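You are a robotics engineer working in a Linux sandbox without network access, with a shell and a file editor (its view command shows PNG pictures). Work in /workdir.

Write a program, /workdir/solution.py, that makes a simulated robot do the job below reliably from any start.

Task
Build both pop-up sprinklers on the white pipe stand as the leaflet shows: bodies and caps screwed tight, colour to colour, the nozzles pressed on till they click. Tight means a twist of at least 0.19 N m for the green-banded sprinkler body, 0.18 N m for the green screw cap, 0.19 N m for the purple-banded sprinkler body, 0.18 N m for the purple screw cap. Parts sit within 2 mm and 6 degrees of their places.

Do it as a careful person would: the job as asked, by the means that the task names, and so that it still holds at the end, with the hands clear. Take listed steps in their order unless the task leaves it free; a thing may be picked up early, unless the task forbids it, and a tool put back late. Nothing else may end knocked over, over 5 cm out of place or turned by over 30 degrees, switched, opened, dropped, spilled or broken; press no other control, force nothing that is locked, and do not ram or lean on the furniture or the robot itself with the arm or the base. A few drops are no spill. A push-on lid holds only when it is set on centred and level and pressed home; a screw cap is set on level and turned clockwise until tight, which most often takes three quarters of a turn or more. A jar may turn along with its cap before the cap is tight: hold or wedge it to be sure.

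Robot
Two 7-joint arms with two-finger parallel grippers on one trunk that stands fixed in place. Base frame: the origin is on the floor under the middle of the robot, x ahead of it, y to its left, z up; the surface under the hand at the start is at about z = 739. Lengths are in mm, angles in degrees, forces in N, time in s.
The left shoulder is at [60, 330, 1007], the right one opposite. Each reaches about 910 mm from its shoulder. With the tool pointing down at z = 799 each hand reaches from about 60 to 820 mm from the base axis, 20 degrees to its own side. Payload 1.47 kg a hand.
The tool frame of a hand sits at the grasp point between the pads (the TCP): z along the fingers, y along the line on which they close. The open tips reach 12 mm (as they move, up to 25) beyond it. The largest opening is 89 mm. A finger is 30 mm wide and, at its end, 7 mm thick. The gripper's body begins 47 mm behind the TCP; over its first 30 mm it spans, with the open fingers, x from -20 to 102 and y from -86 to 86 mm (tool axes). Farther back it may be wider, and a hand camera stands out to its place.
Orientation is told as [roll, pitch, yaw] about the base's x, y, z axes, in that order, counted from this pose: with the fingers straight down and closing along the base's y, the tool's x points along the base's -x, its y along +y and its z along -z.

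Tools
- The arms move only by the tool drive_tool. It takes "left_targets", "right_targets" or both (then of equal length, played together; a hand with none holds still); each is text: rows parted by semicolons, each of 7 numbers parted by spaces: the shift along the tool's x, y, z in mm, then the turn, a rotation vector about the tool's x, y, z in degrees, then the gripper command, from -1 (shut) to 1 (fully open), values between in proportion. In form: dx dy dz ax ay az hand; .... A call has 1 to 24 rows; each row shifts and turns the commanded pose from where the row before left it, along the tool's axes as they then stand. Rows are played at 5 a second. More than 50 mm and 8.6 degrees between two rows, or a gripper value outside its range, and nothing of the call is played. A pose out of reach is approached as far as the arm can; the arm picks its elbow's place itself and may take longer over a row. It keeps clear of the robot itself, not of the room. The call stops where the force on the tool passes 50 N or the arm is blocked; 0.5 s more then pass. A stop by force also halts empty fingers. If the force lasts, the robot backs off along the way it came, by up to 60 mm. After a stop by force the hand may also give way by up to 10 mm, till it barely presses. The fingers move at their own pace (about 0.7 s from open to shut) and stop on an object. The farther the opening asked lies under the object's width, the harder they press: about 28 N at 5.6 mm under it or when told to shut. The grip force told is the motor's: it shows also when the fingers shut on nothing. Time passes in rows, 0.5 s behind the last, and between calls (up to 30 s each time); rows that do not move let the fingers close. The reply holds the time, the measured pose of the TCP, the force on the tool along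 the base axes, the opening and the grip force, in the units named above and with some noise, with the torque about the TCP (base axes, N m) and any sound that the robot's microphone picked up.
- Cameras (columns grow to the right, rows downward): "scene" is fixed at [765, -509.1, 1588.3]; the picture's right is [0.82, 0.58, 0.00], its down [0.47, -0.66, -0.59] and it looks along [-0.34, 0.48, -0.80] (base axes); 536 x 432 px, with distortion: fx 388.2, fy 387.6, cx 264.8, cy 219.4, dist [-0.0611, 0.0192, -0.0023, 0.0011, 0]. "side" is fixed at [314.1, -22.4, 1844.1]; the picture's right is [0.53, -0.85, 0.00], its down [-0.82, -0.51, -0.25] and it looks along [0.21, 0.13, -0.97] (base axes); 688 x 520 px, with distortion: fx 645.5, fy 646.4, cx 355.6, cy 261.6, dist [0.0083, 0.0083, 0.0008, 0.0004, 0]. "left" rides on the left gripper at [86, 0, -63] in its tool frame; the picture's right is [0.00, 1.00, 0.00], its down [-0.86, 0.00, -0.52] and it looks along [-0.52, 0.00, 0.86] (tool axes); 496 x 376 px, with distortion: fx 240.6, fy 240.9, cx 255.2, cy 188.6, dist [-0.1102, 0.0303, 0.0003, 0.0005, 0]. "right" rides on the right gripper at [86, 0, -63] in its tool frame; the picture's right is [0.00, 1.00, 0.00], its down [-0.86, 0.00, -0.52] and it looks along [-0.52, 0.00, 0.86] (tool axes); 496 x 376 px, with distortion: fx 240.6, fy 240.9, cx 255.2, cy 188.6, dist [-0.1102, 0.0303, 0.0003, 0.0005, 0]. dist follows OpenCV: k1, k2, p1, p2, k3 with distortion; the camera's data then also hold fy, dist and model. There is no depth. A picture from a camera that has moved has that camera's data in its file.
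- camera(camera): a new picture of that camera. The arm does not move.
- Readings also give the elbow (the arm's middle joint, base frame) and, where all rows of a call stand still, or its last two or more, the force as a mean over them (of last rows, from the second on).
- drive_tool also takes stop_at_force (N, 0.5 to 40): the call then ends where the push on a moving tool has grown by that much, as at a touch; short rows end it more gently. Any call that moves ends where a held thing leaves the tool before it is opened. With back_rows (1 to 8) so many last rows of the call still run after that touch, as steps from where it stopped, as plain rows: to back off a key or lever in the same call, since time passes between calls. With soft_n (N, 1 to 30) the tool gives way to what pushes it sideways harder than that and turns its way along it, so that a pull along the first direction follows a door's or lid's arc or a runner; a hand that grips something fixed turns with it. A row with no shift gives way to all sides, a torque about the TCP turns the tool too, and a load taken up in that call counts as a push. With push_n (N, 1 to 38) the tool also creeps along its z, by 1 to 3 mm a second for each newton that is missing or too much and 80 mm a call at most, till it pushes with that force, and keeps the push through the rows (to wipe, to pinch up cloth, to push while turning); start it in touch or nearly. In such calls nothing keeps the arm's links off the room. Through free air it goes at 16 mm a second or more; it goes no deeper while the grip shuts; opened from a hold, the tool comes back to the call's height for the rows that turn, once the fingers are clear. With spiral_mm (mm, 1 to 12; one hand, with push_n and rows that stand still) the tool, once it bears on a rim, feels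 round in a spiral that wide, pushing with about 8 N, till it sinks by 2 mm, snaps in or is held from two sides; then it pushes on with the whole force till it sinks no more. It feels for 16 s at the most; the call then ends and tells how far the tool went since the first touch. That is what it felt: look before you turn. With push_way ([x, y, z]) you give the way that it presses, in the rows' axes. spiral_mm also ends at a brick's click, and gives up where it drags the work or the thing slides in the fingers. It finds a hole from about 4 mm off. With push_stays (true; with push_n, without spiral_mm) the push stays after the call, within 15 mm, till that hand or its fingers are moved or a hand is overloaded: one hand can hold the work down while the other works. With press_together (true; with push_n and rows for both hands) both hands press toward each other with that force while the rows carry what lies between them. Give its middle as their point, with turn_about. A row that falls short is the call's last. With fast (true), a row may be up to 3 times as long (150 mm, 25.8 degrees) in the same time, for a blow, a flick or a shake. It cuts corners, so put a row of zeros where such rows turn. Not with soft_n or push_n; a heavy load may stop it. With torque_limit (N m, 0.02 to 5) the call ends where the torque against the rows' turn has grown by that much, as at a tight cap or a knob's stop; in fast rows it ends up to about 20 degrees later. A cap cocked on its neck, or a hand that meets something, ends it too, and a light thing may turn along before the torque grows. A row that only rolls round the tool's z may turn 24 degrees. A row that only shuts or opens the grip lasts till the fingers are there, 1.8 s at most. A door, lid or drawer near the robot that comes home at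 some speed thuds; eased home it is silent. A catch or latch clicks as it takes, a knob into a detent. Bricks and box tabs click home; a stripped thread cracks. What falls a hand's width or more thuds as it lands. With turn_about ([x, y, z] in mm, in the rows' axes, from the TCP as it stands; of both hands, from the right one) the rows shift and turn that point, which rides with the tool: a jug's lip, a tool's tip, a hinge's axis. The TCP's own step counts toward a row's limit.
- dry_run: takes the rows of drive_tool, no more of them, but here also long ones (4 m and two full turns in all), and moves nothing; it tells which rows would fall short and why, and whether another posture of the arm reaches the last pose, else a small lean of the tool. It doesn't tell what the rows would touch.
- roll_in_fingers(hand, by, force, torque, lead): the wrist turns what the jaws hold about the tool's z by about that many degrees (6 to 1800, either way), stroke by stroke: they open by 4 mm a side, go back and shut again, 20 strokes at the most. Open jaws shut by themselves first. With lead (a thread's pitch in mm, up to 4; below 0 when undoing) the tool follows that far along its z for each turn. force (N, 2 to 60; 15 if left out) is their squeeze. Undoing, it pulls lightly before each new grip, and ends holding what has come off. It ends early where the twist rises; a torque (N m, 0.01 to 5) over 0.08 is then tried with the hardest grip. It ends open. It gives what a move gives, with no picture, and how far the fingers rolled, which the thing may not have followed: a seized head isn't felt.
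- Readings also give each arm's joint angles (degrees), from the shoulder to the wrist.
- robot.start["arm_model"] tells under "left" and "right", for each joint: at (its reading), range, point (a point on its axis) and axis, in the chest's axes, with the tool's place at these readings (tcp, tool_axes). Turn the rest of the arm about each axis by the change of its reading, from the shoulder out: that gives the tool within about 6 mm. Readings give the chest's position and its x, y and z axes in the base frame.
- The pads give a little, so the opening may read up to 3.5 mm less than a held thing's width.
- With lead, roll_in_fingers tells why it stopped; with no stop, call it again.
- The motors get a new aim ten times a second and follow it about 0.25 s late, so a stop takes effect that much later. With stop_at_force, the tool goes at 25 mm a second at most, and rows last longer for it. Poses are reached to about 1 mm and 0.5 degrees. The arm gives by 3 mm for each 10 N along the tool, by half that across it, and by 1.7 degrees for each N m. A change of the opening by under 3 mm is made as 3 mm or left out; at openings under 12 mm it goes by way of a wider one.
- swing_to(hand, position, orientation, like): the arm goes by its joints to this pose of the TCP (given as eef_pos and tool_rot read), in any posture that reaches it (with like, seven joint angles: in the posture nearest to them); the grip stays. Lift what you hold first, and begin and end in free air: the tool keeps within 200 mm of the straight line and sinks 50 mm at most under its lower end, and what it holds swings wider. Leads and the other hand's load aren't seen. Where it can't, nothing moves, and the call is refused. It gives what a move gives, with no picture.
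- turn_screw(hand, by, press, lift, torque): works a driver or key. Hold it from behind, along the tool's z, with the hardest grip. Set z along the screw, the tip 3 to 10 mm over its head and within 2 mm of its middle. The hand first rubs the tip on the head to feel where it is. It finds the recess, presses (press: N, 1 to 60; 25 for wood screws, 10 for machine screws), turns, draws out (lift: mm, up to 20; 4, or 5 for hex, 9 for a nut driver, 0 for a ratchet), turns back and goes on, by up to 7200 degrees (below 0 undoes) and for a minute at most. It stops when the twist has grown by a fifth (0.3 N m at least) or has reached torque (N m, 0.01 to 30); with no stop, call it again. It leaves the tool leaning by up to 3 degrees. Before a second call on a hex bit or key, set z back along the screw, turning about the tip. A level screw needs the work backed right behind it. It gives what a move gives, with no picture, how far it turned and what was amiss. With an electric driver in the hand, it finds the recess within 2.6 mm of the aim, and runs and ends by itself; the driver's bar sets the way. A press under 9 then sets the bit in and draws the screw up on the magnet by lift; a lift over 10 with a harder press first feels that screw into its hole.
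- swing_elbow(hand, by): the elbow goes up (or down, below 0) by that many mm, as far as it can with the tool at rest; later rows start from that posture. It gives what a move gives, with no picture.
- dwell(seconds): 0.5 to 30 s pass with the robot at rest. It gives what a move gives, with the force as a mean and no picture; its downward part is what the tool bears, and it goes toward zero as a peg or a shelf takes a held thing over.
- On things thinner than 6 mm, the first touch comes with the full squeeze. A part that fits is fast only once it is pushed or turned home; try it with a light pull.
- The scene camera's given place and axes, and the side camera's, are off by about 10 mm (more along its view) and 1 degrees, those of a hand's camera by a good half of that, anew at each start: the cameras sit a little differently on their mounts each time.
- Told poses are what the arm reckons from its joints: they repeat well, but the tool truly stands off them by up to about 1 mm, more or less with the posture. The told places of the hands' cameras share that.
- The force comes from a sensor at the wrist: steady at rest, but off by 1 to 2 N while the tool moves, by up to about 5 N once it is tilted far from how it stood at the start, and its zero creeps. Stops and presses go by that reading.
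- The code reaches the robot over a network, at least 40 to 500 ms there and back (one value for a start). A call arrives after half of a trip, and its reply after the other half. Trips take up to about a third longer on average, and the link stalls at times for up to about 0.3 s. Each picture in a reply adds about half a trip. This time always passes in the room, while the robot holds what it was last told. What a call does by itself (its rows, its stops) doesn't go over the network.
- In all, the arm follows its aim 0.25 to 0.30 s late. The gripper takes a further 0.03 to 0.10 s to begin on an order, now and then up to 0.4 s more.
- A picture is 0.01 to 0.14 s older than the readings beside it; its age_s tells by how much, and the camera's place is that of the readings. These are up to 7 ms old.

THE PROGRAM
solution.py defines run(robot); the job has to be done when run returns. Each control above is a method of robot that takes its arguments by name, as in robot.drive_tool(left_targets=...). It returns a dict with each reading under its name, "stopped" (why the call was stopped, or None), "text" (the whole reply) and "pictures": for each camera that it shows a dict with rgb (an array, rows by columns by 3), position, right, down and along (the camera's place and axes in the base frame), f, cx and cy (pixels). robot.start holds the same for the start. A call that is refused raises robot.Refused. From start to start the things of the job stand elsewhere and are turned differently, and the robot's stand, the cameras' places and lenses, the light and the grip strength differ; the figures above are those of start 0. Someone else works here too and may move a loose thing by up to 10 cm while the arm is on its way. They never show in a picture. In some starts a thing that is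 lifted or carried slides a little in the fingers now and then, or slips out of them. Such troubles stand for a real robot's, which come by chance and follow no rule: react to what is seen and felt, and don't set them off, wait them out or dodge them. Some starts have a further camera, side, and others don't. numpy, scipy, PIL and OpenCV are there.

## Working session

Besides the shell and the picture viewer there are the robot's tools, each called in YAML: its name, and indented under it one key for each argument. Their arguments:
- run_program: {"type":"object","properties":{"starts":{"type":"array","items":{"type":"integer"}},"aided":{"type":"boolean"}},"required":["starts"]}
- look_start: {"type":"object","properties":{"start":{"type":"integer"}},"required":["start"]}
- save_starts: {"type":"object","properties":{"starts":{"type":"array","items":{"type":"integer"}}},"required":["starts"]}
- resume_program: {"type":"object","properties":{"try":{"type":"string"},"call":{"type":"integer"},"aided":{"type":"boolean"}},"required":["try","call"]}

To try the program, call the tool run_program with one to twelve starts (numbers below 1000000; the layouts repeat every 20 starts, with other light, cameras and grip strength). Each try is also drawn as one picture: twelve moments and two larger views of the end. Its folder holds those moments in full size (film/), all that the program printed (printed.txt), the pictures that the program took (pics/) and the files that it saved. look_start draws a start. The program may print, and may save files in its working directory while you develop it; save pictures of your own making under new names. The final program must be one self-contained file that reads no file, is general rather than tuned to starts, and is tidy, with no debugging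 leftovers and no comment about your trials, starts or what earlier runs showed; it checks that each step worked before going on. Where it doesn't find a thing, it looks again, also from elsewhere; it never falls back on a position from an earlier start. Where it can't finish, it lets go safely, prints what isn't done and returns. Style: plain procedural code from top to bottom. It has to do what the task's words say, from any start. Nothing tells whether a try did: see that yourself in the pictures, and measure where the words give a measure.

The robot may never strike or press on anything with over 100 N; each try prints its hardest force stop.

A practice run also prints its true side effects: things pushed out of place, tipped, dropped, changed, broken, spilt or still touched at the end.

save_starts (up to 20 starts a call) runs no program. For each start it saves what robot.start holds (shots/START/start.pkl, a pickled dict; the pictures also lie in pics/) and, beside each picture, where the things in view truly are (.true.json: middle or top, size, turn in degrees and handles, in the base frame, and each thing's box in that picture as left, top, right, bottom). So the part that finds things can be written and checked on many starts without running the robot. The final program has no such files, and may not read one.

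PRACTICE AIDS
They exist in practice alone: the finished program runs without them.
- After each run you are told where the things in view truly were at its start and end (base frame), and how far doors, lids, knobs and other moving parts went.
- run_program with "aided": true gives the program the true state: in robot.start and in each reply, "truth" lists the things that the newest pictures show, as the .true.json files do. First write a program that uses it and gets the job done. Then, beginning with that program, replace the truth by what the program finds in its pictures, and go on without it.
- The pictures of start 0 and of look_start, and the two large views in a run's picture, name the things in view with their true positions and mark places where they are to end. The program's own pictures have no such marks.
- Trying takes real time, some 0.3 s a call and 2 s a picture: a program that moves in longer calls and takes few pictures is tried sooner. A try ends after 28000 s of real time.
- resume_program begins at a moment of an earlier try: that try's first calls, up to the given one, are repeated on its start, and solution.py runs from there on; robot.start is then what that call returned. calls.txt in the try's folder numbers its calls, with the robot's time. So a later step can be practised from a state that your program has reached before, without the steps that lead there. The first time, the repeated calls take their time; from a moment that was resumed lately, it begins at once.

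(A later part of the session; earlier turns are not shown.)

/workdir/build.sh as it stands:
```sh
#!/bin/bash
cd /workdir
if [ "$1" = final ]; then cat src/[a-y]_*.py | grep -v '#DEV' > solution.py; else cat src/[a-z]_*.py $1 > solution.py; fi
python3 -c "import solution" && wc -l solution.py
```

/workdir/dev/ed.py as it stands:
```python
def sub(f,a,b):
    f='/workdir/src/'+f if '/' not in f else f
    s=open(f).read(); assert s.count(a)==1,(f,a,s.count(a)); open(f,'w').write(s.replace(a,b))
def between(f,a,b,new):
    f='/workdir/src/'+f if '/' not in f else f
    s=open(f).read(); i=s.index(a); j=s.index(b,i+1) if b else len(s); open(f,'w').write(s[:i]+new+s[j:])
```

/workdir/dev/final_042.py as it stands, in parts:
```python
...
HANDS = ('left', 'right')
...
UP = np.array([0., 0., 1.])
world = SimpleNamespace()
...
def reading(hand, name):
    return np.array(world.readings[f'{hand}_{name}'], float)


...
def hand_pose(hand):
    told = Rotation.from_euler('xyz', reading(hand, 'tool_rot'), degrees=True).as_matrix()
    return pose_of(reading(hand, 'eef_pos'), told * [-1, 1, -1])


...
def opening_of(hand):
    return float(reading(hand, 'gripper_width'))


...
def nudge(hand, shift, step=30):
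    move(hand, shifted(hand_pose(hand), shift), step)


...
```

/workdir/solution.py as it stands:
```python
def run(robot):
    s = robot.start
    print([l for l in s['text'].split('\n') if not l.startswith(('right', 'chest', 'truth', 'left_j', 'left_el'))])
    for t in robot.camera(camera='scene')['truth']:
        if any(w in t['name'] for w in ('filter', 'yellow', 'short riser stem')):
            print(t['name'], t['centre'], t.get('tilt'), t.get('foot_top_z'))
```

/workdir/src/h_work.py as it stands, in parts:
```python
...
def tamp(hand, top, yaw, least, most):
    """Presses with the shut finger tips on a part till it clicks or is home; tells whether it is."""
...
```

```bash
cd /workdir && cat src/h_work.py
```

```text
# ---------------------------------------------------------------- picking up and setting down

def pick(thing, hand, how, ready):
    """Looks at a part again from near, grips it and lifts it."""
    views = inspect(hand, placed(thing, thing.kind.length / 2 * UP), how[1])
    world.loose = [other for other in world.loose if other is not thing]
    near = ndimage.maximum_filter(footprint(skin(thing)), 15)
    rivals = matches(thing.kind.role, views, layers([table_only(view) for view in views]), near, world.surveys > 1)
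    seen = max(sum(rivals, [rated(thing, views)]),
               key=lambda match: match.merit + match.turn[:, 2] @ thing.turn[:, 2] / 40)
    dev_found('close', seen)  #DEV
    if seen.merit < 0.8:
        world.doubt = True
        raise Retry(f'that is no {thing.kind.name}')
    if seen.kind is not thing.kind:
        world.loose = [changed(other, kind=thing.kind) if other.kind is seen.kind else other for other in world.loose]
    if seen.kind is not thing.kind or norm(seen.foot - thing.foot) > 15 or seen.turn[:, 2] @ thing.turn[:, 2] < 0.9:
        world.loose.append(seen)
        raise Retry(f'the {thing.kind.name} lies otherwise than it seemed')
    world.loose.append(seen)
    pose, load = grasp(seen, *how)
    rise = (skin(seen)[:, 2].max() - world.table + 14 - ground_gaps(pose, load.width)[0]) * UP
    world.tried.append(pose)
    grip(hand, load.width + SLACK)
    travel(hand, shifted(pose, rise))
    views.append(look(hand))
    thing = refined(seen, views)
    log('  low', (thing.foot - seen.foot).round(2), 'z', round(thing.foot[2] - world.table - thing.rest[0], 2), round(thing.support, 2), round(refined(thing, views[-1:], [0.01] * 6, [1.5]).support, 2), round(float(presence(thing, views[-1:])), 2))  #DEV
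    if presence(thing, views[-1:]) < 0.3 or refined(thing, views[-1:], reaches=[1.5]).support < 0.25:
        raise Retry(f'the {thing.kind.name} is not under the hand')
    if not is_propped(thing):
        thing.foot[2] = world.table + thing.rest[0]
    pose, load = grasp(thing, *how)
    tare(hand)
    settle(hand, shifted(pose, rise), 1.5)
    move(hand, shifted(pose, 1.5 * UP), 5, stop_at_force=5)
    if not arrived(hand, pose) or 'leant' in world.readings['text']:
        move(hand, shifted(pose, rise))
        raise Retry(f'the {hand} arm met something on its way to the {thing.kind.name}')
    settle(hand, pose, 0.5)
    grip(hand, load.width + 4)
    before = hand_pose(hand)
    width = grip(hand, 0)
    log('  gripped', width, load.width, (before - pose).round(2), (hand_pose(hand) - before).round(2), felt(hand)[0].round(1))  #DEV
    if not -4 < width - load.width < 2:
        grip(hand, load.width + SLACK)
        move(hand, shifted(pose, rise))
        raise Retry(f'the fingers did not get the {thing.kind.name}')
    world.loose.pop()
    world.load = changed(in_hand(thing, before), hand=hand, width=load.width, hold=load.hold, ready=ready)
    world.load.bias = slippage(cover_fingers(take_view(hand)))[0]
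    nudge(hand, (hover(load) + 6) * UP, 7)


def slid(load, values):
    """The load after it has shifted along the pads' x and z and turned about their y and x."""
    turn, pivot = spin('y', values[2]) @ spin('x', values[3]), placed(load, load.hold * UP)
    return changed(load, foot=pivot + turn @ (load.foot - pivot) + [values[0], 0, values[1]], turn=turn @ load.turn)


def slippage(view):
    """How far the load seems to have slid along its axis, and to have tipped to one side between the pads."""
    def place(values):
        load = slid(world.load, values)
        return axes(view.pose) @ load.turn, view.pose[:3] + axes(view.pose) @ load.foot, None

    shape, pads = partial(outline, world.load.kind.rods), axes(view.pose).T[::2]
    turn, foot, _ = place(np.zeros(4))
    points, tangents = shape((eye(view) - foot) @ turn) @ turn.T
    shifts = grid(round(world.load.kind.length ** 0.5 * 2), 1, 2)
    likely = shifts[np.argsort(-edge_votes(view, points + foot, tangents, shifts @ pads))[:6]]
    fits = [fit([(view, shape, place)], [*shift, 0, 0], (1, 1, 0.5, 5), (4, 3, 2, 1.5, 1.5))
            for shift in [(0, 0), *likely]]
    values, _ = max(fits, key=lambda result: np.nan_to_num(result[1][0]) - min(norm(result[0][:2]) / 60, 0.1))
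    ray = pads @ (points.mean(0) + foot - eye(view))
    axis = pads @ turn[:, 2]
    surest = axis - 0.95 * ray * (ray @ axis) / (ray @ ray)
    log('  load', values.round(1), _.round(2), fits[0][1].round(2), round(surest @ values[:2] / (surest @ axis), 1), opening_of(view.hand))  #DEV
    return surest @ values[:2] / (surest @ axis), values[3]


def follow_load(view):
    """Notes it if the view shows that the load has moved in the fingers since it was gripped."""
    along, aside = slippage(view)
    along -= world.load.bias
    if abs(along) > 1.5:
        log('  SLID', round(along, 1))  #DEV
        world.load = slid(world.load, [*along * world.load.turn[::2, 2], 0, 0])
    if abs(aside) > 2.5 and world.load.kind.role == 'filter':
        world.load = slid(world.load, [0, 0, 0, aside])


def let_go(hand, height):
    """Opens the fingers and lifts them over that height."""
    opening, world.load = opening_of(hand) + SLACK, None
    grip(hand, opening)
    nudge(hand, max(height + 12 - world.table - ground_gaps(hand_pose(hand), opening)[0], 5) * UP, 12)


def set_down(colour):
    """Stands the load on a free spot of the table, from where it can be picked up well."""
    hand = world.load.hand
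    place = staging(hand, world.load, colour, carried().foot)
    if place is None:
        raise RuntimeError(f'there is no room for the {world.load.kind.name}')
    carry(shifted(laid(world.load, *place)[0], hover(world.load) * UP))
    look(hand)
    pose, thing = laid(world.load, *place)
    tare(hand)
    if not move(hand, shifted(off_table(pose, thing.width), 3 * UP), 3, stop_at_force=4):
        sink(hand, thing.foot, thing.foot[2] - 25, 2)
    log('  set down', (carried().foot - thing.foot).round(1), felt(hand)[0].round(1))  #DEV
    grip(hand, thing.width + 3.5)
    world.loose.append(thing)
    let_go(hand, skin(thing)[:, 2].max())


def draw_stand(shift):
    """Grips the stand by the leading end of a pipe and draws it over the table."""
    stand, width, grips = world.stand, 2 * CROSS_PIPE[0][0], []
    for hand, x, y, turn in product(HANDS, (-115, 115), (-70, 70), (-90, 90)):
        pose = np.r_[placed(stand, (x, y, 10 + tip_length(width))), heading(stand.turn[:, 0]) + turn, 0, 0]
        if min(access(hand, pose, width + SLACK, obstacle_points()),
               access(hand, shifted(pose, shift), width + SLACK, obstacle_points(stand))) > 6:
            grips.append(((pose[:3] - stand.foot) @ shift / norm(shift) - strain(hand, pose), hand, pose))
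    if not grips:
        raise Retry('no hand can get at the stand')
    _, hand, pose = max(grips, key=lambda option: option[0])
    grip(hand, width + SLACK)
    travel(hand, shifted(pose, 45 * UP))
    if not move(hand, pose, 5, stop_at_force=5) and abs(grip(hand, 0) - width) < 4:
        move(hand, shifted(pose, shift), 3, stop_at_force=20)
        done = (hand_pose(hand) - pose)[:3] * [1, 1, 0]
        stand.foot, world.drawn = stand.foot + done, world.drawn + done
    log('DRAWN', shift, world.drawn, opening_of(hand), hand, pose.round(), reading(hand, 'ft_force'), reading(hand, 'ft_torque'))  #DEV
    let_go(hand, world.table + width)


def make_room(thing, colour):
    """Sets a part aside that lies against this one, or else draws the stand away from it."""
    def gain(shift):
        spare = min(others.query(skin(world.stand) + share * shift)[0].min() for share in (0.3, 0.6, 1))
        return min(near.query(skin(world.stand) + shift)[0].min(), 50) - norm(shift) / 5 - 5 * max(12 - spare, 0)

    near, others = KDTree(skin(thing)), KDTree(obstacle_points(world.stand))
    for other in world.loose:
        if other is not thing and other.kind.role in SEATS and near.query(skin(other))[0].min() < 30:
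            choice = plan(other, colour)
            if choice:
                pick(other, *choice[:2], False)
                set_down(colour)
                return
    shift = max(grid(60, 10, 2) @ np.eye(2, 3) - world.drawn, key=gain)
    if norm(shift) > 15:
        draw_stand(shift)


# ---------------------------------------------------------------- fitting

def wrong_grip(trouble):
    """Marks the load to be set down and gripped anew."""
    world.load.ready = False
    return Retry(f'the {world.load.kind.name} {trouble}')


def note_fitted(colour, roles):
    world.fitted[colour] = roles
    world.stand.kind = stand_kind()


def sink(hand, aim, floor, force, step=1.5):
    """Lowers the load in small steps over the aim till it is at the floor, pushes with that force or clicks.

    It gives way to side forces, and tells whether it reached the floor.
    """
    for _ in range(100):
        foot, push = carried().foot, felt(hand)[0]
        dev_step(hand, aim)  #DEV
        if foot[2] <= floor or push[2] >= force or world.clicked:
            break
        aside = 0.5 * (aim - foot)[:2] if norm(push[:2]) < 1.5 else 0.15 * push[:2]
        nudge(hand, np.r_[np.clip(aside, -1.5, 1.5), -min(step, max(foot[2] - floor, 1))])
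    return foot[2] <= floor


def comply(hand, push, turn=0, **options):
    """One small move that gives way to side forces, brings the push nearer to that asked and turns the load."""
    here, foot = hand_pose(hand), carried().foot
    shift = np.clip((felt(hand)[0] - push * UP) * [0.15, 0.15, 0.4], -2, 2)
    poses = [np.r_[foot + spin('z', turn * share) @ (here[:3] - foot) + shift * share, here[3] + turn * share, here[4:]]
             for share in np.linspace(0, 1, int(abs(turn) / 8.3) + 2)]
    stopped = drive(hand, poses, **options)
    dev_step(hand, None)  #DEV
    return stopped


def bear(hand, push):
    for _ in range(12):
        if norm(felt(hand)[0] - push * UP) < 1.5:
            break
        comply(hand, push)


def thread(hand, aim, floor, force=3, step=1.5):
    """Sinks the load to the floor; where it catches on a rim, it tries again a little to the side."""
    for radius, angle in [(0, 0), *product((0.8, 1.6, 2.4), (0, 180, 60, 240, 120, 300))]:
        if radius: log('  PECK', radius, angle)  #DEV
        if sink(hand, aim + radius * spin('z', angle + 37 * radius)[:, 0], floor, force, step):
            return
        bear(hand, 0)
        nudge(hand, 4 * UP)
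        if felt(hand)[0][2] < -2:
            log('  HELD', felt(hand)[0])  #DEV
            return
    raise wrong_grip('does not go in')


def twist(hand):
    """The torque against a clockwise turn of the load about its axis."""
    force, torque = felt(hand)
    return (torque + np.cross(hand_pose(hand)[:3] - carried().foot, force) / 1000)[2]


def regrip(hand, yaw):
    """Opens the fingers, turns back round the part to that yaw and grips it again."""
    bear(hand, 0)
    load, part, start = world.load, carried(), hand_pose(hand)
    back = (yaw - start[3]) % 360
    world.load = None
    grip(hand, load.width + SLACK)
    drive(hand, [holding(load, part.foot, start[3] + turn) for turn in np.linspace(0, back, int(back / 8.3) + 2)])
    move(hand, holding(load, part.foot, yaw))
    settle(hand, holding(load, part.foot, yaw), 0.6)
    load = in_hand(part, hand_pose(hand))
    grip(hand, 0)
    world.load = load
    check_hold()


def screw(hand, yaws):
    """Turns the load clockwise, stroke by stroke, till it stops, and tightens it.  One that jams at once is undone."""
    strokes = 0
    for _ in range(60):
        left = (hand_pose(hand)[3] - yaws[-1] + 30) % 360 - 30
        if left < 10:
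            strokes += 1
            regrip(hand, yaws[0])
            bear(hand, 5)
        elif comply(hand, 5, -min(left, 41), torque_limit=0.12) or twist(hand) > 0.12:
            bear(hand, 10)
            for _ in range(15):
                if twist(hand) < 1.6 * TIGHT:
                    comply(hand, 10, -1.5)
            log('  tight', round(twist(hand), 2), strokes)  #DEV
            if twist(hand) > 1.25 * TIGHT and strokes:
                return
            if twist(hand) > 1.25 * TIGHT:
                comply(hand, 0, (yaws[0] + 10 - hand_pose(hand)[3]) % 360)
                raise wrong_grip('has jammed')
    raise RuntimeError(f'the {world.load.kind.name} does not get tight')


def press_on(hand, aim, floor):
    """Sets the load where it begins to slide onto its seat, and pushes it as hard as the grip allows."""
    sink(hand, aim, floor, 1.5)
    thread(hand, aim, max(carried().foot[2] - 1.2, floor + 5.5), 16)
    sink(hand, carried().foot, floor - 3, 22)


def tamp(hand, top, yaw, least, most):
    """Presses with the shut finger tips on a part till it clicks or is home; tells whether it is."""
    pose = np.r_[top + (tip_length(0) + 22) * UP, yaw, 0, 0]
    move(hand, pose)
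    grip(hand, 0)
    tare(hand)
    settle(hand, pose, 0.7)
    move(hand, shifted(pose, -24 * UP), 3, stop_at_force=4)
    for _ in range(50):
        force, excess = felt(hand)[0], hand_pose(hand)[2] - tip_length(0) - top[2]
        if world.clicked or excess < -3 or force[2] > (least if excess < 2 else most):
            break
        nudge(hand, np.r_[0.15 * force[:2], -1.5 if force[2] < 18 else -0.8])
    log('  tamp', force.round(1), round(excess, 1), world.clicked)  #DEV
    nudge(hand, 45 * UP, 8)
    return world.clicked or excess < 2.5


def take_back(hand, colour, part):
    """Tries a part on a post with a light pull, and keeps it if it comes off."""
    pose, _ = grasp(part, 0, hand_pose(hand)[3])
    grip(hand, part.width + SLACK)
    move(hand, pose, 5, stop_at_force=5)
    grip(hand, 0)
    if move(hand, shifted(pose, 25 * UP), 2, stop_at_force=3):
        let_go(hand, skin(part)[:, 2].max())
        return
    world.load = in_hand(part, pose)
    note_fitted(colour, world.fitted[colour][:-1])
    raise wrong_grip('did not click')


def take_aim(hand, colour, yaw):
    """Brings the load over a post; tells where the post's axis is, and where the stem on it stands."""
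    world.post_views = world.post_views or inspect_post(hand, colour, yaw)
    carry(over_post(world.load, colour, yaw, 25))
    views, world.post_views = world.post_views + [look(hand)], []
    if norm(skin(found_anew(world.stand, views[-1:])) - skin(world.stand), axis=1).mean() > 3:
        raise Retry('the stand has shifted')
    axis = top = refined(post(colour, ('post', 'body', 'cap')), views, ACROSS)
    if 'stem' in world.fitted[colour]:
        top = refined(changed(post(colour, ['stem', 'filter']), foot=axis.foot), views, ACROSS)
    log('  aim', (axis.foot - post(colour).foot).round(2), round(axis.support, 2), (top.foot - axis.foot).round(2), round(top.support, 2))  #DEV
    mouth = top.foot + stack_height(colour) * UP
    move(hand, holding(world.load, mouth + hover(world.load) * UP, yaw))
    tare(hand)
    move(hand, holding(world.load, mouth + 6 * UP, yaw), 3, stop_at_force=4)
    return axis.foot, top.foot


def within_reach(hand, floor, rim):
    """That floor, or how low the load's foot gets before the finger tips meet the rim."""
    return max(floor, carried().foot[2] - ground_gaps(hand_pose(hand), opening_of(hand))[0] + rim + 2 - world.table)


def insert(hand, colour, axis, top, yaws):
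    """Lowers the load from over its post to its seat, in the way that its role needs."""
    role = world.load.kind.role
    mouth, floor = world.table + stack_height(colour), world.table + seat(colour, role)
    rim = world.table + seat(colour, 'body') + world.kit[colour]['body'].length
    if role == 'body':
        thread(hand, axis, mouth - 3.5)
        sink(hand, carried().foot, floor, 4)
        screw(hand, yaws)
    elif role == 'stem':
        thread(hand, axis, mouth - 4)
        thread(hand, axis, within_reach(hand, floor + 6, rim), step=3)
        sink(hand, axis, within_reach(hand, floor - 3, rim), 2)
    elif role == 'spring':
        thread(hand, top, mouth - 10)
        thread(hand, top, within_reach(hand, floor, rim + 3), step=3)
    elif role == 'seal':
        thread(hand, top, mouth - 3.5)
        sink(hand, axis, rim + 3, 36, 2)
        thread(hand, axis, floor + 3, min(felt(hand)[0][2] + 10, 42))
        sink(hand, axis, floor - 3, min(felt(hand)[0][2] + 8, 42))
    elif role == 'cap':
        thread(hand, axis, rim + 8, step=3)
        thread(hand, axis, rim + 1)
        sink(hand, carried().foot, floor, 4)
        screw(hand, yaws)
    elif role == 'filter':
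        thread(hand, top, mouth - 3.5)
        sink(hand, carried().foot, within_reach(hand, floor, mouth), 10)
    else:
        press_on(hand, top, floor)
    log('  FITTED', world.load.kind.name, (carried().foot - [*axis[:2], floor]).round(1), felt(hand)[0].round(1), world.clicked)  #DEV
    bear(hand, 0)


def deliver(colour):
    """Takes the load to its post, fits it and lets go."""
    hand, kind = world.load.hand, world.load.kind
    if not can_fit(hand, world.load, colour):
        raise wrong_grip('has to be gripped anew')
    yaws = work_yaws(hand, world.load, colour)
    yaw = yaws[0 if kind.role in ('body', 'cap') else len(yaws) // 2]
    axis, top = take_aim(hand, colour, yaw)
    insert(hand, colour, axis, top, yaws)
    part = carried()
    note_fitted(colour, world.fitted[colour] + [kind.role])
    crown = top + stack_height(colour) * UP
    let_go(hand, max(crown[2], skin(part)[:, 2].max()))
    if kind.role == 'filter' and not tamp(hand, crown, yaw, 8, 25):
        raise RuntimeError('the filter does not go home')
    if kind.role == 'nozzle' and not (world.clicked or tamp(hand, crown, yaw, 42, 42)):
        take_back(hand, colour, part)


def confirm(colour, role):
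    """Makes sure that the part fitted last shows on its post; a spring is hidden in its body."""
    foot = post(colour).foot
    hand = min(HANDS, key=lambda hand: norm(hand_pose(hand)[:3] - foot) + norm(SHOULDER[hand] - foot) / 2)
    views = inspect_post(hand, colour, hand_pose(hand)[3])
    part = refined(post(colour, ['stem' if role == 'spring' else role]), views, (3, 3, 3, 0.01, 0.01, 0.01))
    merit = part.support + np.nan_to_num([likeness(part, view)[0] for view in views]).max()
    log('  CHECK', (part.foot - post(colour).foot).round(2), round(part.support, 2), round(merit, 2))  #DEV
    if merit < 0.6:
        note_fitted(colour, world.fitted[colour][:-1])
        world.doubt = True
        raise Retry(f'the {role} is not on the {colour} post')


def fetch(colour, role, may_clear):
    """Picks up the part of that role; if it is hemmed in, room may be made round it for the next attempt."""
    thing = find(world.kit[colour][role], colour)
    choice = plan(thing, colour)
    if not choice:
        world.doubt = True
        if may_clear:
            make_room(thing, colour)
        raise Retry(f'no hand could get at the {thing.kind.name}')
    hand, how, ready = choice
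    if ready:
        world.post_views = inspect_post(hand, colour, how[1])
    pick(thing, hand, how, ready)


def fit_part(colour, role):
    """Fetches a part and fits it, by way of a free spot on the table where it first needs another grip."""
    world.tried = []
    for attempt in range(25):
        try:
            world.clicked = False
            if world.doubt:
                survey()
            if role in world.fitted[colour]:
                confirm(colour, role)
                return
            if not world.load:
                fetch(colour, role, attempt > 0)
            if world.load.ready:
                deliver(colour)
            else:
                set_down(colour)
        except Retry as reason:
            print(f'Trying again: {reason}.')
            log('RETRY', reason)  #DEV
    raise RuntimeError(f'the {role} of the {colour} sprinkler could not be fitted')


def tidy_up():
    """Leaves a part that is still held on its post or on the table, puts the stand back and takes both hands aside."""
    with suppress(Retry, RuntimeError):
        if world.load and not any(norm((carried().foot - post(colour).foot)[:2]) < 20
                                  and carried().foot[2] < world.table + stack_height(colour) - 3 for colour in POSTS):
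            set_down('green')
    with suppress(Retry):
        if world.load:
            hand, lowest = world.load.hand, skin(carried())[:, 2].min()
            move(hand, shifted(hand_pose(hand), (world.table - lowest) * UP), 5, stop_at_force=3)
            let_go(hand, skin(carried())[:, 2].max())
    for _ in range(3):
        with suppress(Retry):
            if norm(world.drawn) > 15:
                survey()
                draw_stand(-world.drawn)
    for hand in HANDS:
        with suppress(Retry):
            park(hand)


def run(robot):
    vars(world).update(robot=robot, readings=dict(robot.start), kit=make_kit(), props=make_props(), table=740.,
                       opening=dict.fromkeys(HANDS, WIDE_OPEN), mount=dict.fromkeys(HANDS, np.zeros(6)),
                       finger_views={}, tone={}, fitted={colour: ['post'] for colour in POSTS}, stand=None,
                       leaflet=None, loose=[], clutter=np.zeros(CELLS, bool), load=None, clicked=False, doubt=True,
                       surveys=0, post_views=[], drawn=np.zeros(3))
    dev_start()  #DEV
    to_do = list(product(STEPS, POSTS))
    try:
        for hand in HANDS:
            swing(hand, PARKED[hand])
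        while to_do:
            fit_part(*to_do[0][::-1])
            to_do.pop(0)
        print('Both sprinklers are built.')
    except (RuntimeError, ValueError, robot.Refused) as reason:
        print(f'Stopped: {reason}. Not done:', ', '.join(f'{role} ({colour})' for role, colour in to_do))
        log('STOPPED', reason)  #DEV
    tidy_up()
```

```bash
cd /workdir && cat src/b_model.py && grep -h "  tamp" runs/*/printed.txt | tail -70
```

```text
# ---------------------------------------------------------------- the kit

# The parts of a sprinkler in the leaflet's order, and how high over the table their feet come to sit.
SEATS = {'post': 0, 'body': 42, 'stem': 58, 'spring': 61.5, 'seal': 121, 'cap': 118, 'filter': 136.5, 'nozzle': 150.4}
STEPS = list(SEATS)[1:]
TALLER = {'green': 0, 'purple': 35}
TIGHT = 0.19


# Every part is a stack of tubes: (outer radius, bore radius, from, to, colour).
def body_tubes(length, colour):
    return [(18.2, 10.4, 0, 20, 'dark'), (18.2, 0, 20, 44, colour), (18.2, 0, 44, length - 10, 'dark'),
            (17.85, 16.25, length - 10, length, 'dark')]


def stem_tubes(length):
    return [(15, 0, 1, 3, 'grey'), (8.3, 0, 3, length - 7, 'grey'), (7, 4.8, length - 7, length, 'grey')]


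def spring_tubes(length):
    return [(11.2, 9.4, 0, 1, 'wire'), (11.2, 0, 1, length - 1, 'wire'), (11.2, 9.4, length - 1, length, 'wire')]


def cap_tubes(colour):
    return [(22.75, 19, 0.5, 15.8, colour), (21.06, 12.53, 17.9, 18, colour)]


def nozzle_tubes(colour):
    return [(10.25, 7.6, 0, 11.4, colour), (10.25, 0, 11.4, 13.4, colour), (10.25, 0, 13.4, 16.3, colour),
            (9.5, 2.25, 16.9, 17, colour)]


SEAL_TUBES = [(15.5, 8.9, 0, 6, 'light'), (18, 0, 6, 8, 'light'), (12, 8.9, 8, 14, 'light')]
FILTER_TUBES = [(3, 0, 0, 0.1, 'wire'), (4.3, 0, 3, 20, 'wire'), (6.7, 3.15, 20, 22, 'white')]

# The stand as rods (foot, axis, tubes) about the middle between its posts.
POSTS = {'green': -60., 'purple': 60.}
CROSS_PIPE = [(16, 0, -82, -58, 'dark'), (13.4, 0, -58, -26, 'light'), (16.3, 0, -26, 26, 'light'),
              (13.4, 0, 26, 58, 'light'), (16, 0, 58, 82, 'dark')]
MAIN_PIPE = [(16.3, 0, -86, -36, 'light'), (13.4, 0, -36, 36, 'light'), (16.3, 0, 36, 86, 'light')]
PIPES = [((0, 0, 16.4), (1, 0, 0), MAIN_PIPE), ((-115, 0, 16.4), (0, 1, 0), CROSS_PIPE),
         ((115, 0, 16.4), (0, 1, 0), CROSS_PIPE + [(7.5, 0, 82, 112, 'yellow')])]
HOLDER_RODS = [((-30, 0, 12), UP, [(8, 0, 0, 26, 'wood')]), ((30, 0, 12), UP, [(9, 5, 0, 12, 'grey')]),
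               *[((0, y, 12), (1, 0, 0), [(0, 0, -60, 0, 'wood'), (0, 0, 0, 60, 'wood')]) for y in (-25, 25)],
               *[((x, 0, 12), (0, 1, 0), [(0, 0, -25, 25, 'wood')]) for x in (-60, 60)]]


def post_tubes(colour):
    return [(17, 0, 34, 42, colour), (9.86, 0, 42, 50.8, 'grey'), (8, 6.08, 52.9, 53, 'grey')]


# Edges of a finger that its camera sees, from the pad's face and the tip: start, end, sample count.
FINGER_EDGES = [((13, 2.5, 1), (13, 6, 1), 5), ((16.24, 6.8, -4), (16.24, 6.8, -14), 8),
                ((9, 0, -1.43), (-9, 0, -1.43), 10), ((-14.08, 0, -7), (-14.08, 0, -28), 14),
                ((7, 8.8, -10.38), (7, 11.5, -10.38), 3), ((8.06, 13.85, -18), (8.06, 13.85, -33), 10)]
# A camera's mount, found from these sharp edges, is corrected by this for the rounding of the real ones.
ROUNDED_EDGES = (0, 0.63, -0.25, 0.35, 0, 0)


def rod_patches(rods):
    """Points just under the outer skin of the tubes, with their colour."""
    patches = []
    for foot, axis, tubes in rods:
        for radius, _, low, high, colour in tubes:
            ring = spin('z', np.arange(0, 360, 30))[:, :, 0] * (radius - 1.5)
            rings = [ring + height * UP for height in np.arange(high, low, -6)
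                     if not any(other[0] > radius and other[2] < height < other[3] for other in tubes)]
            if radius and colour and rings:
                patches.append((np.vstack(rings) @ frame_along(axis).T + foot, colour))
    return patches


def sheet(width, front, back):
    """Points of a rectangle whose front and back edges are given as (y, z)."""
    across, along = grid(0.5, 1 / int(6 + width / 20), 2).T
    return np.c_[across * width, np.outer(0.5 - along, front) + np.outer(0.5 + along, back)]


def border(width, front, back):
    """Points along the sides and the front of a level rectangle."""
    corners = [(-width / 2, back, 0), (-width / 2, front, 0), (width / 2, front, 0), (width / 2, back, 0)]
    return np.vstack([np.linspace(start, end, 100) for start, end in zip(corners, corners[1:])])


def make_kind(name, rods=(), sheets=(), **more):
    patches = rod_patches(rods) + list(sheets)
    return SimpleNamespace(**{'name': name, 'role': name.split()[-1], 'rods': rods, 'patches': patches,
                              'bulk': np.vstack([points for points, _ in patches]), 'rests': [(0, 0)], 'propped': [],
                              'yaws': range(0, 360, 4), 'around': None, 'unlike': 'any', **more})


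def part_kind(name, tubes, holds):
    """A part, with the heights at which it is gripped when it is upright, lying and upside down.

    Its rests, as height of the foot and pitch of the axis, are upright, lying, and on a holder or upside down.
    After a fall it may also be propped up by something else.
    """
    profile = np.array([(radius, height) for radius, _, low, high, _ in tubes for height in (low, high)])
    radius, length = profile.max(0)
    pitches = np.radians(np.arange(181))
    feet = (profile @ [np.sin(pitches), -np.cos(pitches)]).max(0)
    lying = 81 + np.argmin((feet + length / 2 * np.cos(pitches))[81:100])
    rests = [(0, 0), (feet[lying], lying), (12, 0) if 'spring' in name else (length, 180)]
    propped = [(feet[pitch], pitch) for pitch in (20, 66, 78, 102, 114)] + [(12, 0), (feet[lying] + 12, lying)]
    return make_kind(name, [((0, 0, 0), UP, tubes)], tubes=tubes, radius=radius, length=length, holds=holds,
                     rests=rests, propped=propped)


def make_kit():
    """For each colour, the kinds of its parts by their role."""
    shared, kit = [part_kind('seal', SEAL_TUBES, (14.3, 8, 8)), part_kind('filter', FILTER_TUBES, (20, 20, 6))], {}
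    for colour, size, tip in (('green', 'short', 'yellow'), ('purple', 'tall', 'red')):
        extra = TALLER[colour]
        kinds = [part_kind('post', post_tubes(colour), ()),
                 part_kind(f'{colour} body', body_tubes(85 + extra, colour), (65.5 + extra, 65.5 + extra, 8)),
                 part_kind(f'{size} stem', stem_tubes(99 + extra), (85.5 + extra, 85.5 + extra, 8)),
                 part_kind(f'{size} spring', spring_tubes(59.5 + extra), (55 + extra, 55 + extra, 8)),
                 part_kind(f'{colour} cap', cap_tubes(colour), (8.5, 16, 2)),
                 part_kind(f'{tip} nozzle', nozzle_tubes(tip), (9.5, 17, -1))]
        kit[colour] = {kind.role: kind for kind in kinds + shared}
    return kit


def make_props():
    on_top, off_top = (np.vstack([border(1400 - 2 * way * gap, way * gap, 750) for gap in (4, 15, 40)])
                       for way in (1, -1))
    return SimpleNamespace(
        table=make_kind('table', sheets=[(on_top, 'top')], around=off_top, unlike='top',
                        yaws=np.arange(-115, -65, 0.5)),
        leaflet=make_kind('leaflet', sheets=[(sheet(410, (5, 6), (40, 55)), 'light')],
                          bulk=sheet(430, (-2, 0), (193, 270)), around=border(440, -7, 0), yaws=range(-140, -40)),
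        holder=make_kind('holder', HOLDER_RODS, [(sheet(110, (-20, 12), (20, 12)), 'wood')],
                         bulk=np.r_[sheet(122, (-26, 12), (26, 12)), sheet(76, (-8, 38), (8, 38))],
                         around=np.r_[border(140, -35, 35), border(140, 35, -35)], unlike='wood'))


def seat(colour, role):
    return SEATS[role] + TALLER[colour] * (SEATS[role] > 100)


def stack(colour, shown=SEATS):
    """The tubes of a post and of the parts on it; those not shown have no colour and only hide the others."""
    return [(outer, inner, low + seat(colour, role), high + seat(colour, role), role in shown and tint)
            for role in world.fitted[colour] for outer, inner, low, high, tint in world.kit[colour][role].tubes]


def stack_height(colour):
    return max(tube[3] for tube in stack(colour))


def stand_kind():
    return make_kind('stand', PIPES + [((x, 0, 0), UP, stack(colour)) for colour, x in POSTS.items()])
```

```bash
cd /workdir && ls runs | tail -50 | tr '\n' ' '; ls runs/039* | head; grep -h "  tamp" runs/03*/*.txt | tail -80; grep -h "FITTED filter" runs/03*/*.txt | tail -40
python3 - <<'E'
s=open('dev/final_042.py').read()
i=s.index('def run(robot):')
s=s[:i]+'''
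def show(robot, tag):
    out=[]
    for t in robot.camera(camera='scene')['truth']:
        if any(w in t['name'] for w in ('filter', 'yellow', 'short riser stem')):
            out.append(t)
            print(tag, t['name'], t['centre'], t.get('tilt'), t.get('foot_top_z'))
    return out

def run(robot):
    vars(world).update(robot=robot, readings=dict(robot.start), table=735.4, load=None, clicked=False,
                       opening={h: float(robot.start[h+'_gripper_width']) for h in HANDS})
    for h in HANDS: print(h, hand_pose(h).round(1), opening_of(h), reading(h,'ft_force'))
    hand='left'
    world.opening[hand]=0
    show(robot,'start')
    r=robot.camera(camera=hand)
    for i in range(12):
        nudge(hand, -1.0*UP)
        print(i, hand_pose(hand).round(1), reading(hand,'ft_force'), reading(hand,'ft_torque'), world.clicked)
        if i%2: show(robot,i)
        if reading(hand,'ft_force')[2]>36: break
    r=robot.camera(camera=hand)
    nudge(hand, 30*UP)
    show(robot,'end')
    r=robot.camera(camera=hand)
'''
open('solution.py','w').write(s)
E
```

```text
028_start85 028_start86 028_start87 028_start88 028_start89 028_start90 029_start90 030_start89 031_start92 031_start93 031_start94 031_start96 031_start97 031_start98 031_start99 032_start98 033_start97 034_start97 035_start97 036_start97 037_start100 037_start101 037_start102 037_start103 037_start104 037_start105 037_start117 038_start104 039_start104 040_start126 040_start127 040_start128 040_start129 040_start130 040_start131 040_start132 041_start133 041_start134 041_start135 041_start136 041_start137 041_start138 041_start139 042_start140 042_start141 042_start142 042_start143 042_start144 042_start145 043_start142 calls.txt
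film
film.png
log.txt
pics
printed.txt
solution.py
v001.pkl
v002.pkl
v003.pkl
[2301 p145]   tamp [-0.5  0.6 11.1] 2.0 False
[2418 p154]   tamp [ 0.4 -0.5  9.2] 0.2 False
[2558 p163]   tamp [ 0.  -0.3 24.7] -0.2 True
[2100 p128]   tamp [-1.6  0.7 10.2] 0.3 False
[2229 p137]   tamp [ 0.2 -0.9 11.3] 0.4 False
[2365 p146]   tamp [ 0.5  0.3 21. ] -0.9 True
[2527 p155]   tamp [-0.6  0.1 25.1] -0.5 True
[2030 p123]   tamp [-1.6  0.8  8.2] 0.0 False
[2146 p132]   tamp [-0.5  1.   8.5] 0.1 False
[2088 p123]   tamp [-0.3 -0.2  9.9] 1.6 False
[2217 p132]   tamp [-0.8  0.3  8.5] -0.7 False
[2372 p141]   tamp [-0.3 -0.2 24.8] -1.3 True
[2252 p142]   tamp [-1.5  0.   8.5] 0.9 False
[2369 p151]   tamp [-0.3 -0.2  8.7] 0.6 False
[2640 p169]   tamp [ 0.6  0.4 22. ] 0.1 True
[2536 p144]   tamp [-0.  -0.3  9.3] 0.4 False
[2684 p153]   tamp [-2.1 -1.7  8.3] 0.8 False
[2991 p171]   tamp [ 0.5  1.5 26.5] 0.1 True
[2189 p140]   tamp [-1.5  0.2  9.9] 0.1 False
[2318 p149]   tamp [-0.3  0.2 11.1] 1.6 False
[2465 p158]   tamp [ 1.4 -0.4 24.6] -0.2 True
[2441 p144]   tamp [-1.1 -1.3 10.5] 0.5 False
[2579 p153]   tamp [-0.7  0.1  8. ] 0.5 False
[2730 p162]   tamp [-0.  -0.1 19.2] -0.2 True
[2082 p128]   tamp [-1.8 -0.1 12.3] 1.2 False
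[2206 p137]   tamp [0.5 0.1 8.4] 0.9 False
[2343 p146]   tamp [-0.2 -0.4 22.5] 0.4 True
[2012 p128]   tamp [-1.7  1.2 10.5] 0.4 False
[2124 p137]   tamp [-1.4 -0.5 10.7] 0.6 False
[2375 p155]   tamp [-0.4 -0.3 16.7] 0.1 True
[2511 p169]   tamp [-0.2  0.5  9.3] 0.7 False
[2455 p123]   tamp [-1.   0.6 11.3] 0.7 False
[2632 p135]   tamp [-0.5  0.8  8.8] 0.6 False
[2812 p144]   tamp [-0.2  0.3 28.1] 0.0 True
[3006 p153]   tamp [-0.3  0.  27.7] -0.3 True
[2628 p147]   tamp [ 0.3 -0.5  9.5] 1.6 False
[2785 p156]   tamp [-0.9  0.7  8.7] -0.4 False
[3158 p179]   tamp [-1.5 -0.4  2.5] -0.8 True
[3082 p51]   tamp [-0.3  1.   9.3] 0.7 False
[3220 p60]   tamp [ 0.2 -0.9 22.9] 0.1 True
[3368 p69]   tamp [ 0.2  0.3 23.3] 0.0 True
[2280 p145]   FITTED filter [-0.1 -0.6 12. ] [-1.2  1.2 10.2] False
[2403 p154]   FITTED filter [-0.4 -0.4  8.1] [ 0.2  0.1 -0.2] False
[2089 p128]   FITTED filter [-0.4  0.7  7.4] [-0.1  0.  -0.4] False
[2210 p137]   FITTED filter [-1.6 -0.2  8.1] [-0.6 -0.4  0. ] False
[2016 p123]   FITTED filter [-0.5  0.1  8.2] [-0.1  0.3 -0.1] False
[2125 p132]   FITTED filter [ 1.  -0.1  8.4] [ 1.  -0.7  6.3] False
[2069 p123]   FITTED filter [ 0.9  0.5 11.2] [0.6 0.1 7.7] False
[2200 p132]   FITTED filter [-0.6  0.5  9. ] [ 0.4 -0.2  6.1] False
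[2240 p142]   FITTED filter [-1.2  0.9  5.7] [-0.9  0.   3.8] False
[2357 p151]   FITTED filter [-0.4  1.1  8.1] [ 0.1 -0.7  3.3] False
[2516 p144]   FITTED filter [0.2 0.2 8.7] [ 0.4 -0.2  8.9] False
[2661 p153]   FITTED filter [-0.9 -0.1 11.4] [-0.9 -1.4 10.8] False
[2170 p140]   FITTED filter [-0.3  0.3  8.8] [0.4 0.2 7.4] False
[2297 p149]   FITTED filter [-0.3 -0.8  8.8] [-1.2  0.4 10.4] False
[2423 p144]   FITTED filter [-1.1 -0.3  6.9] [-0.1 -0.2  3.2] False
[2561 p153]   FITTED filter [-0.  -0.8  7.8] [-0.2 -0.3  6.3] False
[2061 p128]   FITTED filter [-0.5  0.1 14.3] [0.1 0.2 5.8] False
[2190 p137]   FITTED filter [-0.5 -0.   8.1] [-0.3  0.1  0.1] False
[2003 p128]   FITTED filter [-0.4  0.9  8.1] [-0.1  0.3 -0. ] False
[2109 p137]   FITTED filter [0.2 0.  8.1] [-0.7  0.1 -0.5] False
[2489 p169]   FITTED filter [ 0.3  0.2 10.7] [0.1 0.  5.8] False
[2433 p123]   FITTED filter [ 0.7  0.4 12.9] [-0.1  0.3  0.5] False
[2612 p135]   FITTED filter [ 0.1 -0.2 16. ] [0.9 0.5 1.4] False
[2608 p147]   FITTED filter [-0.1  0.4  6.1] [-1.5 -0.2 -1.9] False
[2763 p156]   FITTED filter [-0.9 -0.3  9.5] [ 0.7 -0.1  4.2] False
[3062 p51]   FITTED filter [-1.  -0.6 16.5] [ 0.1  0.3 -0.4] False
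```

resume_program:
  try: "042_start142"
  call: 1320
  aided: true

```text
start 142: the program ran to its end; ended at 1918 s after 24 calls; force stops 0; side effects: none; picture: runs/044_start142/film.png
truly, at the start (base frame, mm): white pipe stand middle [619.0, 214.0, 762.0], turned 9.0 degrees; short riser stem middle [450.0, 449.0, 785.0], turned -71.0 degrees; short riser spring middle [432.0, 255.0, 766.0], turned -39.0 degrees; wiper seal middle [569.0, 384.0, 743.0], turned -126.0 degrees; nozzle filter middle [362.0, 504.0, 747.0], turned -55.0 degrees; tall riser stem middle [684.0, -46.0, 803.0], turned 18.0 degrees; tall riser spring middle [452.0, -212.0, 795.0], turned -78.0 degrees; wiper seal middle [654.0, -140.0, 743.0], turned -44.0 degrees; nozzle filter middle [546.0, -166.0, 747.0], turned -100.0 degrees; green-banded sprinkler body middle [693.0, 498.0, 755.0], turned -35.0 degrees; green screw cap middle [503.0, 589.0, 745.0], turned 151.0 degrees; yellow spray nozzle middle [351.0, 304.0, 744.0], turned -109.0 degrees; purple-banded sprinkler body middle [500.0, -31.0, 755.0], turned 67.0 degrees; purple screw cap middle [430.0, 166.0, 745.0], turned 55.0 degrees; red spray nozzle middle [600.0, -171.0, 744.0], turned 132.0 degrees; wooden parts holder middle [446.0, -183.0, 755.0], turned -78.0 degrees
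truly, at the end (base frame, mm): white pipe stand middle [615.0, 208.0, 762.0], turned 7.0 degrees; short riser stem middle [558.0, 185.0, 843.0], turned -106.0 degrees; short riser spring middle [559.0, 185.0, 828.0], turned -65.0 degrees; wiper seal middle [558.0, 185.0, 865.0], turned -156.0 degrees; nozzle filter middle [559.0, 185.0, 884.0], turned -72.0 degrees; tall riser stem middle [675.0, 200.0, 861.0], turned 39.0 degrees; tall riser spring middle [674.0, 200.0, 845.0], turned -46.0 degrees; wiper seal middle [676.0, 200.0, 900.0], turned -19.0 degrees; nozzle filter middle [546.0, -166.0, 747.0], turned -100.0 degrees; green-banded sprinkler body middle [557.0, 186.0, 821.0], turned -160.0 degrees; green screw cap middle [557.0, 186.0, 862.0], turned -112.0 degrees; yellow spray nozzle middle [351.0, 304.0, 744.0], turned -109.0 degrees; purple-banded sprinkler body middle [676.0, 201.0, 838.0], turned -50.0 degrees; purple screw cap middle [676.0, 201.0, 897.0], turned -158.0 degrees; red spray nozzle middle [600.0, -171.0, 744.0], turned 132.0 degrees; leaflet middle [921.0, 180.0, 869.0], turned -81.0 degrees
0]
2 [ 5.585e+02  1.846e+02  9.189e+02 -1.620e+01 -1.000e-01  4.000e-01] [-2.6 -1.7 12.7] [0.21 0.12 0.01] False
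3 [ 5.586e+02  1.846e+02  9.188e+02 -1.620e+01 -1.000e-01  3.000e-01] [-3.8 -1.6 14.7] [0.22 0.14 0.02] False
3 short riser stem [558.0, 185.0, 843.0] 0 [794.0, 893.0]
3 nozzle filter [559.0, 186.0, 884.0] 0 [873.0, 895.0]
3 nozzle filter [546.0, -166.0, 747.0] 0 [736.0, 758.0]
3 yellow spray nozzle [351.0, 304.0, 744.0] 0 [736.0, 753.0]
4 [ 5.585e+02  1.847e+02  9.188e+02 -1.620e+01 -1.000e-01  5.000e-01] [-2.5 -2.  16.1] [0.19 0.13 0.03] False
5 [ 5.585e+02  1.847e+02  9.188e+02 -1.620e+01 -1.000e-01  5.000e-01] [-3.3 -2.  17.9] [0.19 0.15 0.02] False
5 short riser stem [558.0, 185.0, 843.0] 0 [794.0, 893.0]
5 nozzle filter [559.0, 186.0, 884.0] 0 [873.0, 895.0]
5 nozzle filter [546.0, -166.0, 747.0] 0 [736.0, 758.0]
5 yellow spray nozzle [351.0, 304.0, 744.0] 0 [736.0, 753.0]
6 [ 5.585e+02  1.846e+02  9.187e+02 -1.620e+01  0.000e+00  6.000e-01] [-3.6 -0.9 19.6] [ 0.21  0.15 -0.01] False
7 [ 5.586e+02  1.847e+02  9.187e+02 -1.620e+01 -1.000e-01  5.000e-01] [-5.3 -1.9 22. ] [0.2  0.18 0.03] False
7 short riser stem [558.0, 185.0, 843.0] 0 [794.0, 893.0]
7 nozzle filter [559.0, 186.0, 884.0] 0 [873.0, 895.0]
7 nozzle filter [546.0, -166.0, 747.0] 0 [736.0, 758.0]
7 yellow spray nozzle [351.0, 304.0, 744.0] 0 [736.0, 753.0]
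8 [ 5.587e+02  1.846e+02  9.187e+02 -1.610e+01 -1.000e-01  6.000e-01] [-5.3 -0.7 23.6] [0.22 0.22 0.  ] False
9 [ 5.587e+02  1.846e+02  9.187e+02 -1.610e+01 -1.000e-01  6.000e-01] [-6.4 -0.8 25.6] [0.24 0.23 0.  ] False
9 short riser stem [558.0, 185.0, 843.0] 0 [794.0, 893.0]
9 nozzle filter [559.0, 185.0, 884.0] 0 [873.0, 895.0]
9 nozzle filter [546.0, -166.0, 747.0] 0 [736.0, 758.0]
9 yellow spray nozzle [351.0, 304.0, 744.0] 0 [736.0, 753.0]
10 [ 5.588e+02  1.846e+02  9.186e+02 -1.610e+01 -1.000e-01  6.000e-01] [-7.3 -0.8 27.5] [0.24 0.26 0.  ] False
11 [ 5.589e+02  1.846e+02  9.186e+02 -1.610e+01 -1.000e-01  6.000e-01] [-8.3 -0.8 29.5] [0.24 0.28 0.01] False
11 short riser stem [558.0, 185.0, 843.0] 0 [794.0, 893.0]
11 nozzle filter [559.0, 185.0, 884.0] 0 [873.0, 895.0]
11 nozzle filter [546.0, -166.0, 747.0] 0 [736.0, 758.0]
11 yellow spray nozzle [351.0, 304.0, 744.0] 0 [736.0, 753.0]
end short riser stem [558.0, 185.0, 843.0] 0 [794.0, 893.0]
end nozzle filter [559.0, 185.0, 884.0] 0 [873.0, 895.0]
end nozzle filter [546.0, -166.0, 747.0] 0 [736.0, 758.0]
end yellow spray nozzle [351.0, 304.0, 744.0] 0 [736.0, 753.0]
```

```bash
cd /workdir && head -20 runs/044_start142/printed.txt && python3 - <<'E'
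exec(open('dev/ed.py').read())
sub('h_work.py','''def tamp(hand, top, yaw, least, most):
    """Presses with the shut finger tips on a part till it clicks or is home; tells whether it is."""''','''def tamp(hand, top, yaw, push):
    """Presses with the shut finger tips on a part till it clicks or bears that push; tells whether it is home."""''')
sub('h_work.py','force[2] > (least if excess < 2 else most):','force[2] > push:')
sub('h_work.py','return world.clicked or excess < 2.5','return world.clicked or excess < 2')
sub('h_work.py','tamp(hand, crown, yaw, 8, 25)','tamp(hand, crown, yaw, 25)')
sub('h_work.py','tamp(hand, crown, yaw, 42, 42)','tamp(hand, crown, yaw, 42)')
E
./build.sh final; diff dev/final_042.py solution.py; python3 -m py_compile solution.py && wc -l solution.py && awk 'length>120' solution.py | wc -l && cp solution.py dev/final_045.py
```

```text
left [ 5.582e+02  1.850e+02  9.206e+02 -1.620e+01  0.000e+00  4.000e-01] 0.0 [-1.4 -1.5 10.7]
right [ 4.9680e+02 -6.3460e+02  1.0898e+03 -3.4900e+01  2.0000e-01 -1.0000e-01] 41.7 [0.3 0.1 1. ]
start short riser stem [557.0, 185.0, 843.0] 0 [794.0, 893.0]
start nozzle filter [558.0, 186.0, 886.0] 1 [875.0, 897.0]
start nozzle filter [546.0, -166.0, 747.0] 0 [736.0, 758.0]
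start yellow spray nozzle [351.0, 304.0, 744.0] 0 [736.0, 753.0]
0 [ 5.584e+02  1.847e+02  9.199e+02 -1.610e+01  0.000e+00  4.000e-01] [-1.2 -0.7 11.3] [0.2  0.1  0.01] False
1 [ 5.584e+02  1.846e+02  9.191e+02 -1.620e+01  0.000e+00  4.000e-01] [-0.2 -1.8 11.2] [0.17 0.07 0.02] False
1 short riser stem [557.0, 185.0, 843.0] 0 [794.0, 893.0]
1 nozzle filter [559.0, 186.0, 884.0] 0 [873.0, 895.0]
1 nozzle filter [546.0, -166.0, 747.0] 0 [736.0, 758.0]
1 yellow spray nozzle [351.0, 304.0, 744.0] 0 [736.0, 753.0]
2 [ 5.585e+02  1.846e+02  9.189e+02 -1.620e+01 -1.000e-01  4.000e-01] [-2.6 -1.7 12.7] [0.21 0.12 0.01] False
3 [ 5.586e+02  1.846e+02  9.188e+02 -1.620e+01 -1.000e-01  3.000e-01] [-3.8 -1.6 14.7] [0.22 0.14 0.02] False
3 short riser stem [558.0, 185.0, 843.0] 0 [794.0, 893.0]
3 nozzle filter [559.0, 186.0, 884.0] 0 [873.0, 895.0]
3 nozzle filter [546.0, -166.0, 747.0] 0 [736.0, 758.0]
3 yellow spray nozzle [351.0, 304.0, 744.0] 0 [736.0, 753.0]
4 [ 5.585e+02  1.847e+02  9.188e+02 -1.620e+01 -1.000e-01  5.000e-01] [-2.5 -2.  16.1] [0.19 0.13 0.03] False
5 [ 5.585e+02  1.847e+02  9.188e+02 -1.620e+01 -1.000e-01  5.000e-01] [-3.3 -2.  17.9] [0.19 0.15 0.02] False
1809 solution.py
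1616,1617c1616,1617
< def tamp(hand, top, yaw, least, most):
<     """Presses with the shut finger tips on a part till it clicks or is home; tells whether it is."""
---
> def tamp(hand, top, yaw, push):
>     """Presses with the shut finger tips on a part till it clicks or bears that push; tells whether it is home."""
1626c1626
<         if world.clicked or excess < -3 or force[2] > (least if excess < 2 else most):
---
>         if world.clicked or excess < -3 or force[2] > push:
1630c1630
<     return world.clicked or excess < 2.5
---
>     return world.clicked or excess < 2
1716c1716
<     if kind.role == 'filter' and not tamp(hand, crown, yaw, 8, 25):
---
>     if kind.role == 'filter' and not tamp(hand, crown, yaw, 25):
1718c1718
<     if kind.role == 'nozzle' and not (world.clicked or tamp(hand, crown, yaw, 42, 42)):
---
>     if kind.role == 'nozzle' and not (world.clicked or tamp(hand, crown, yaw, 42)):
1809 solution.py
0
```

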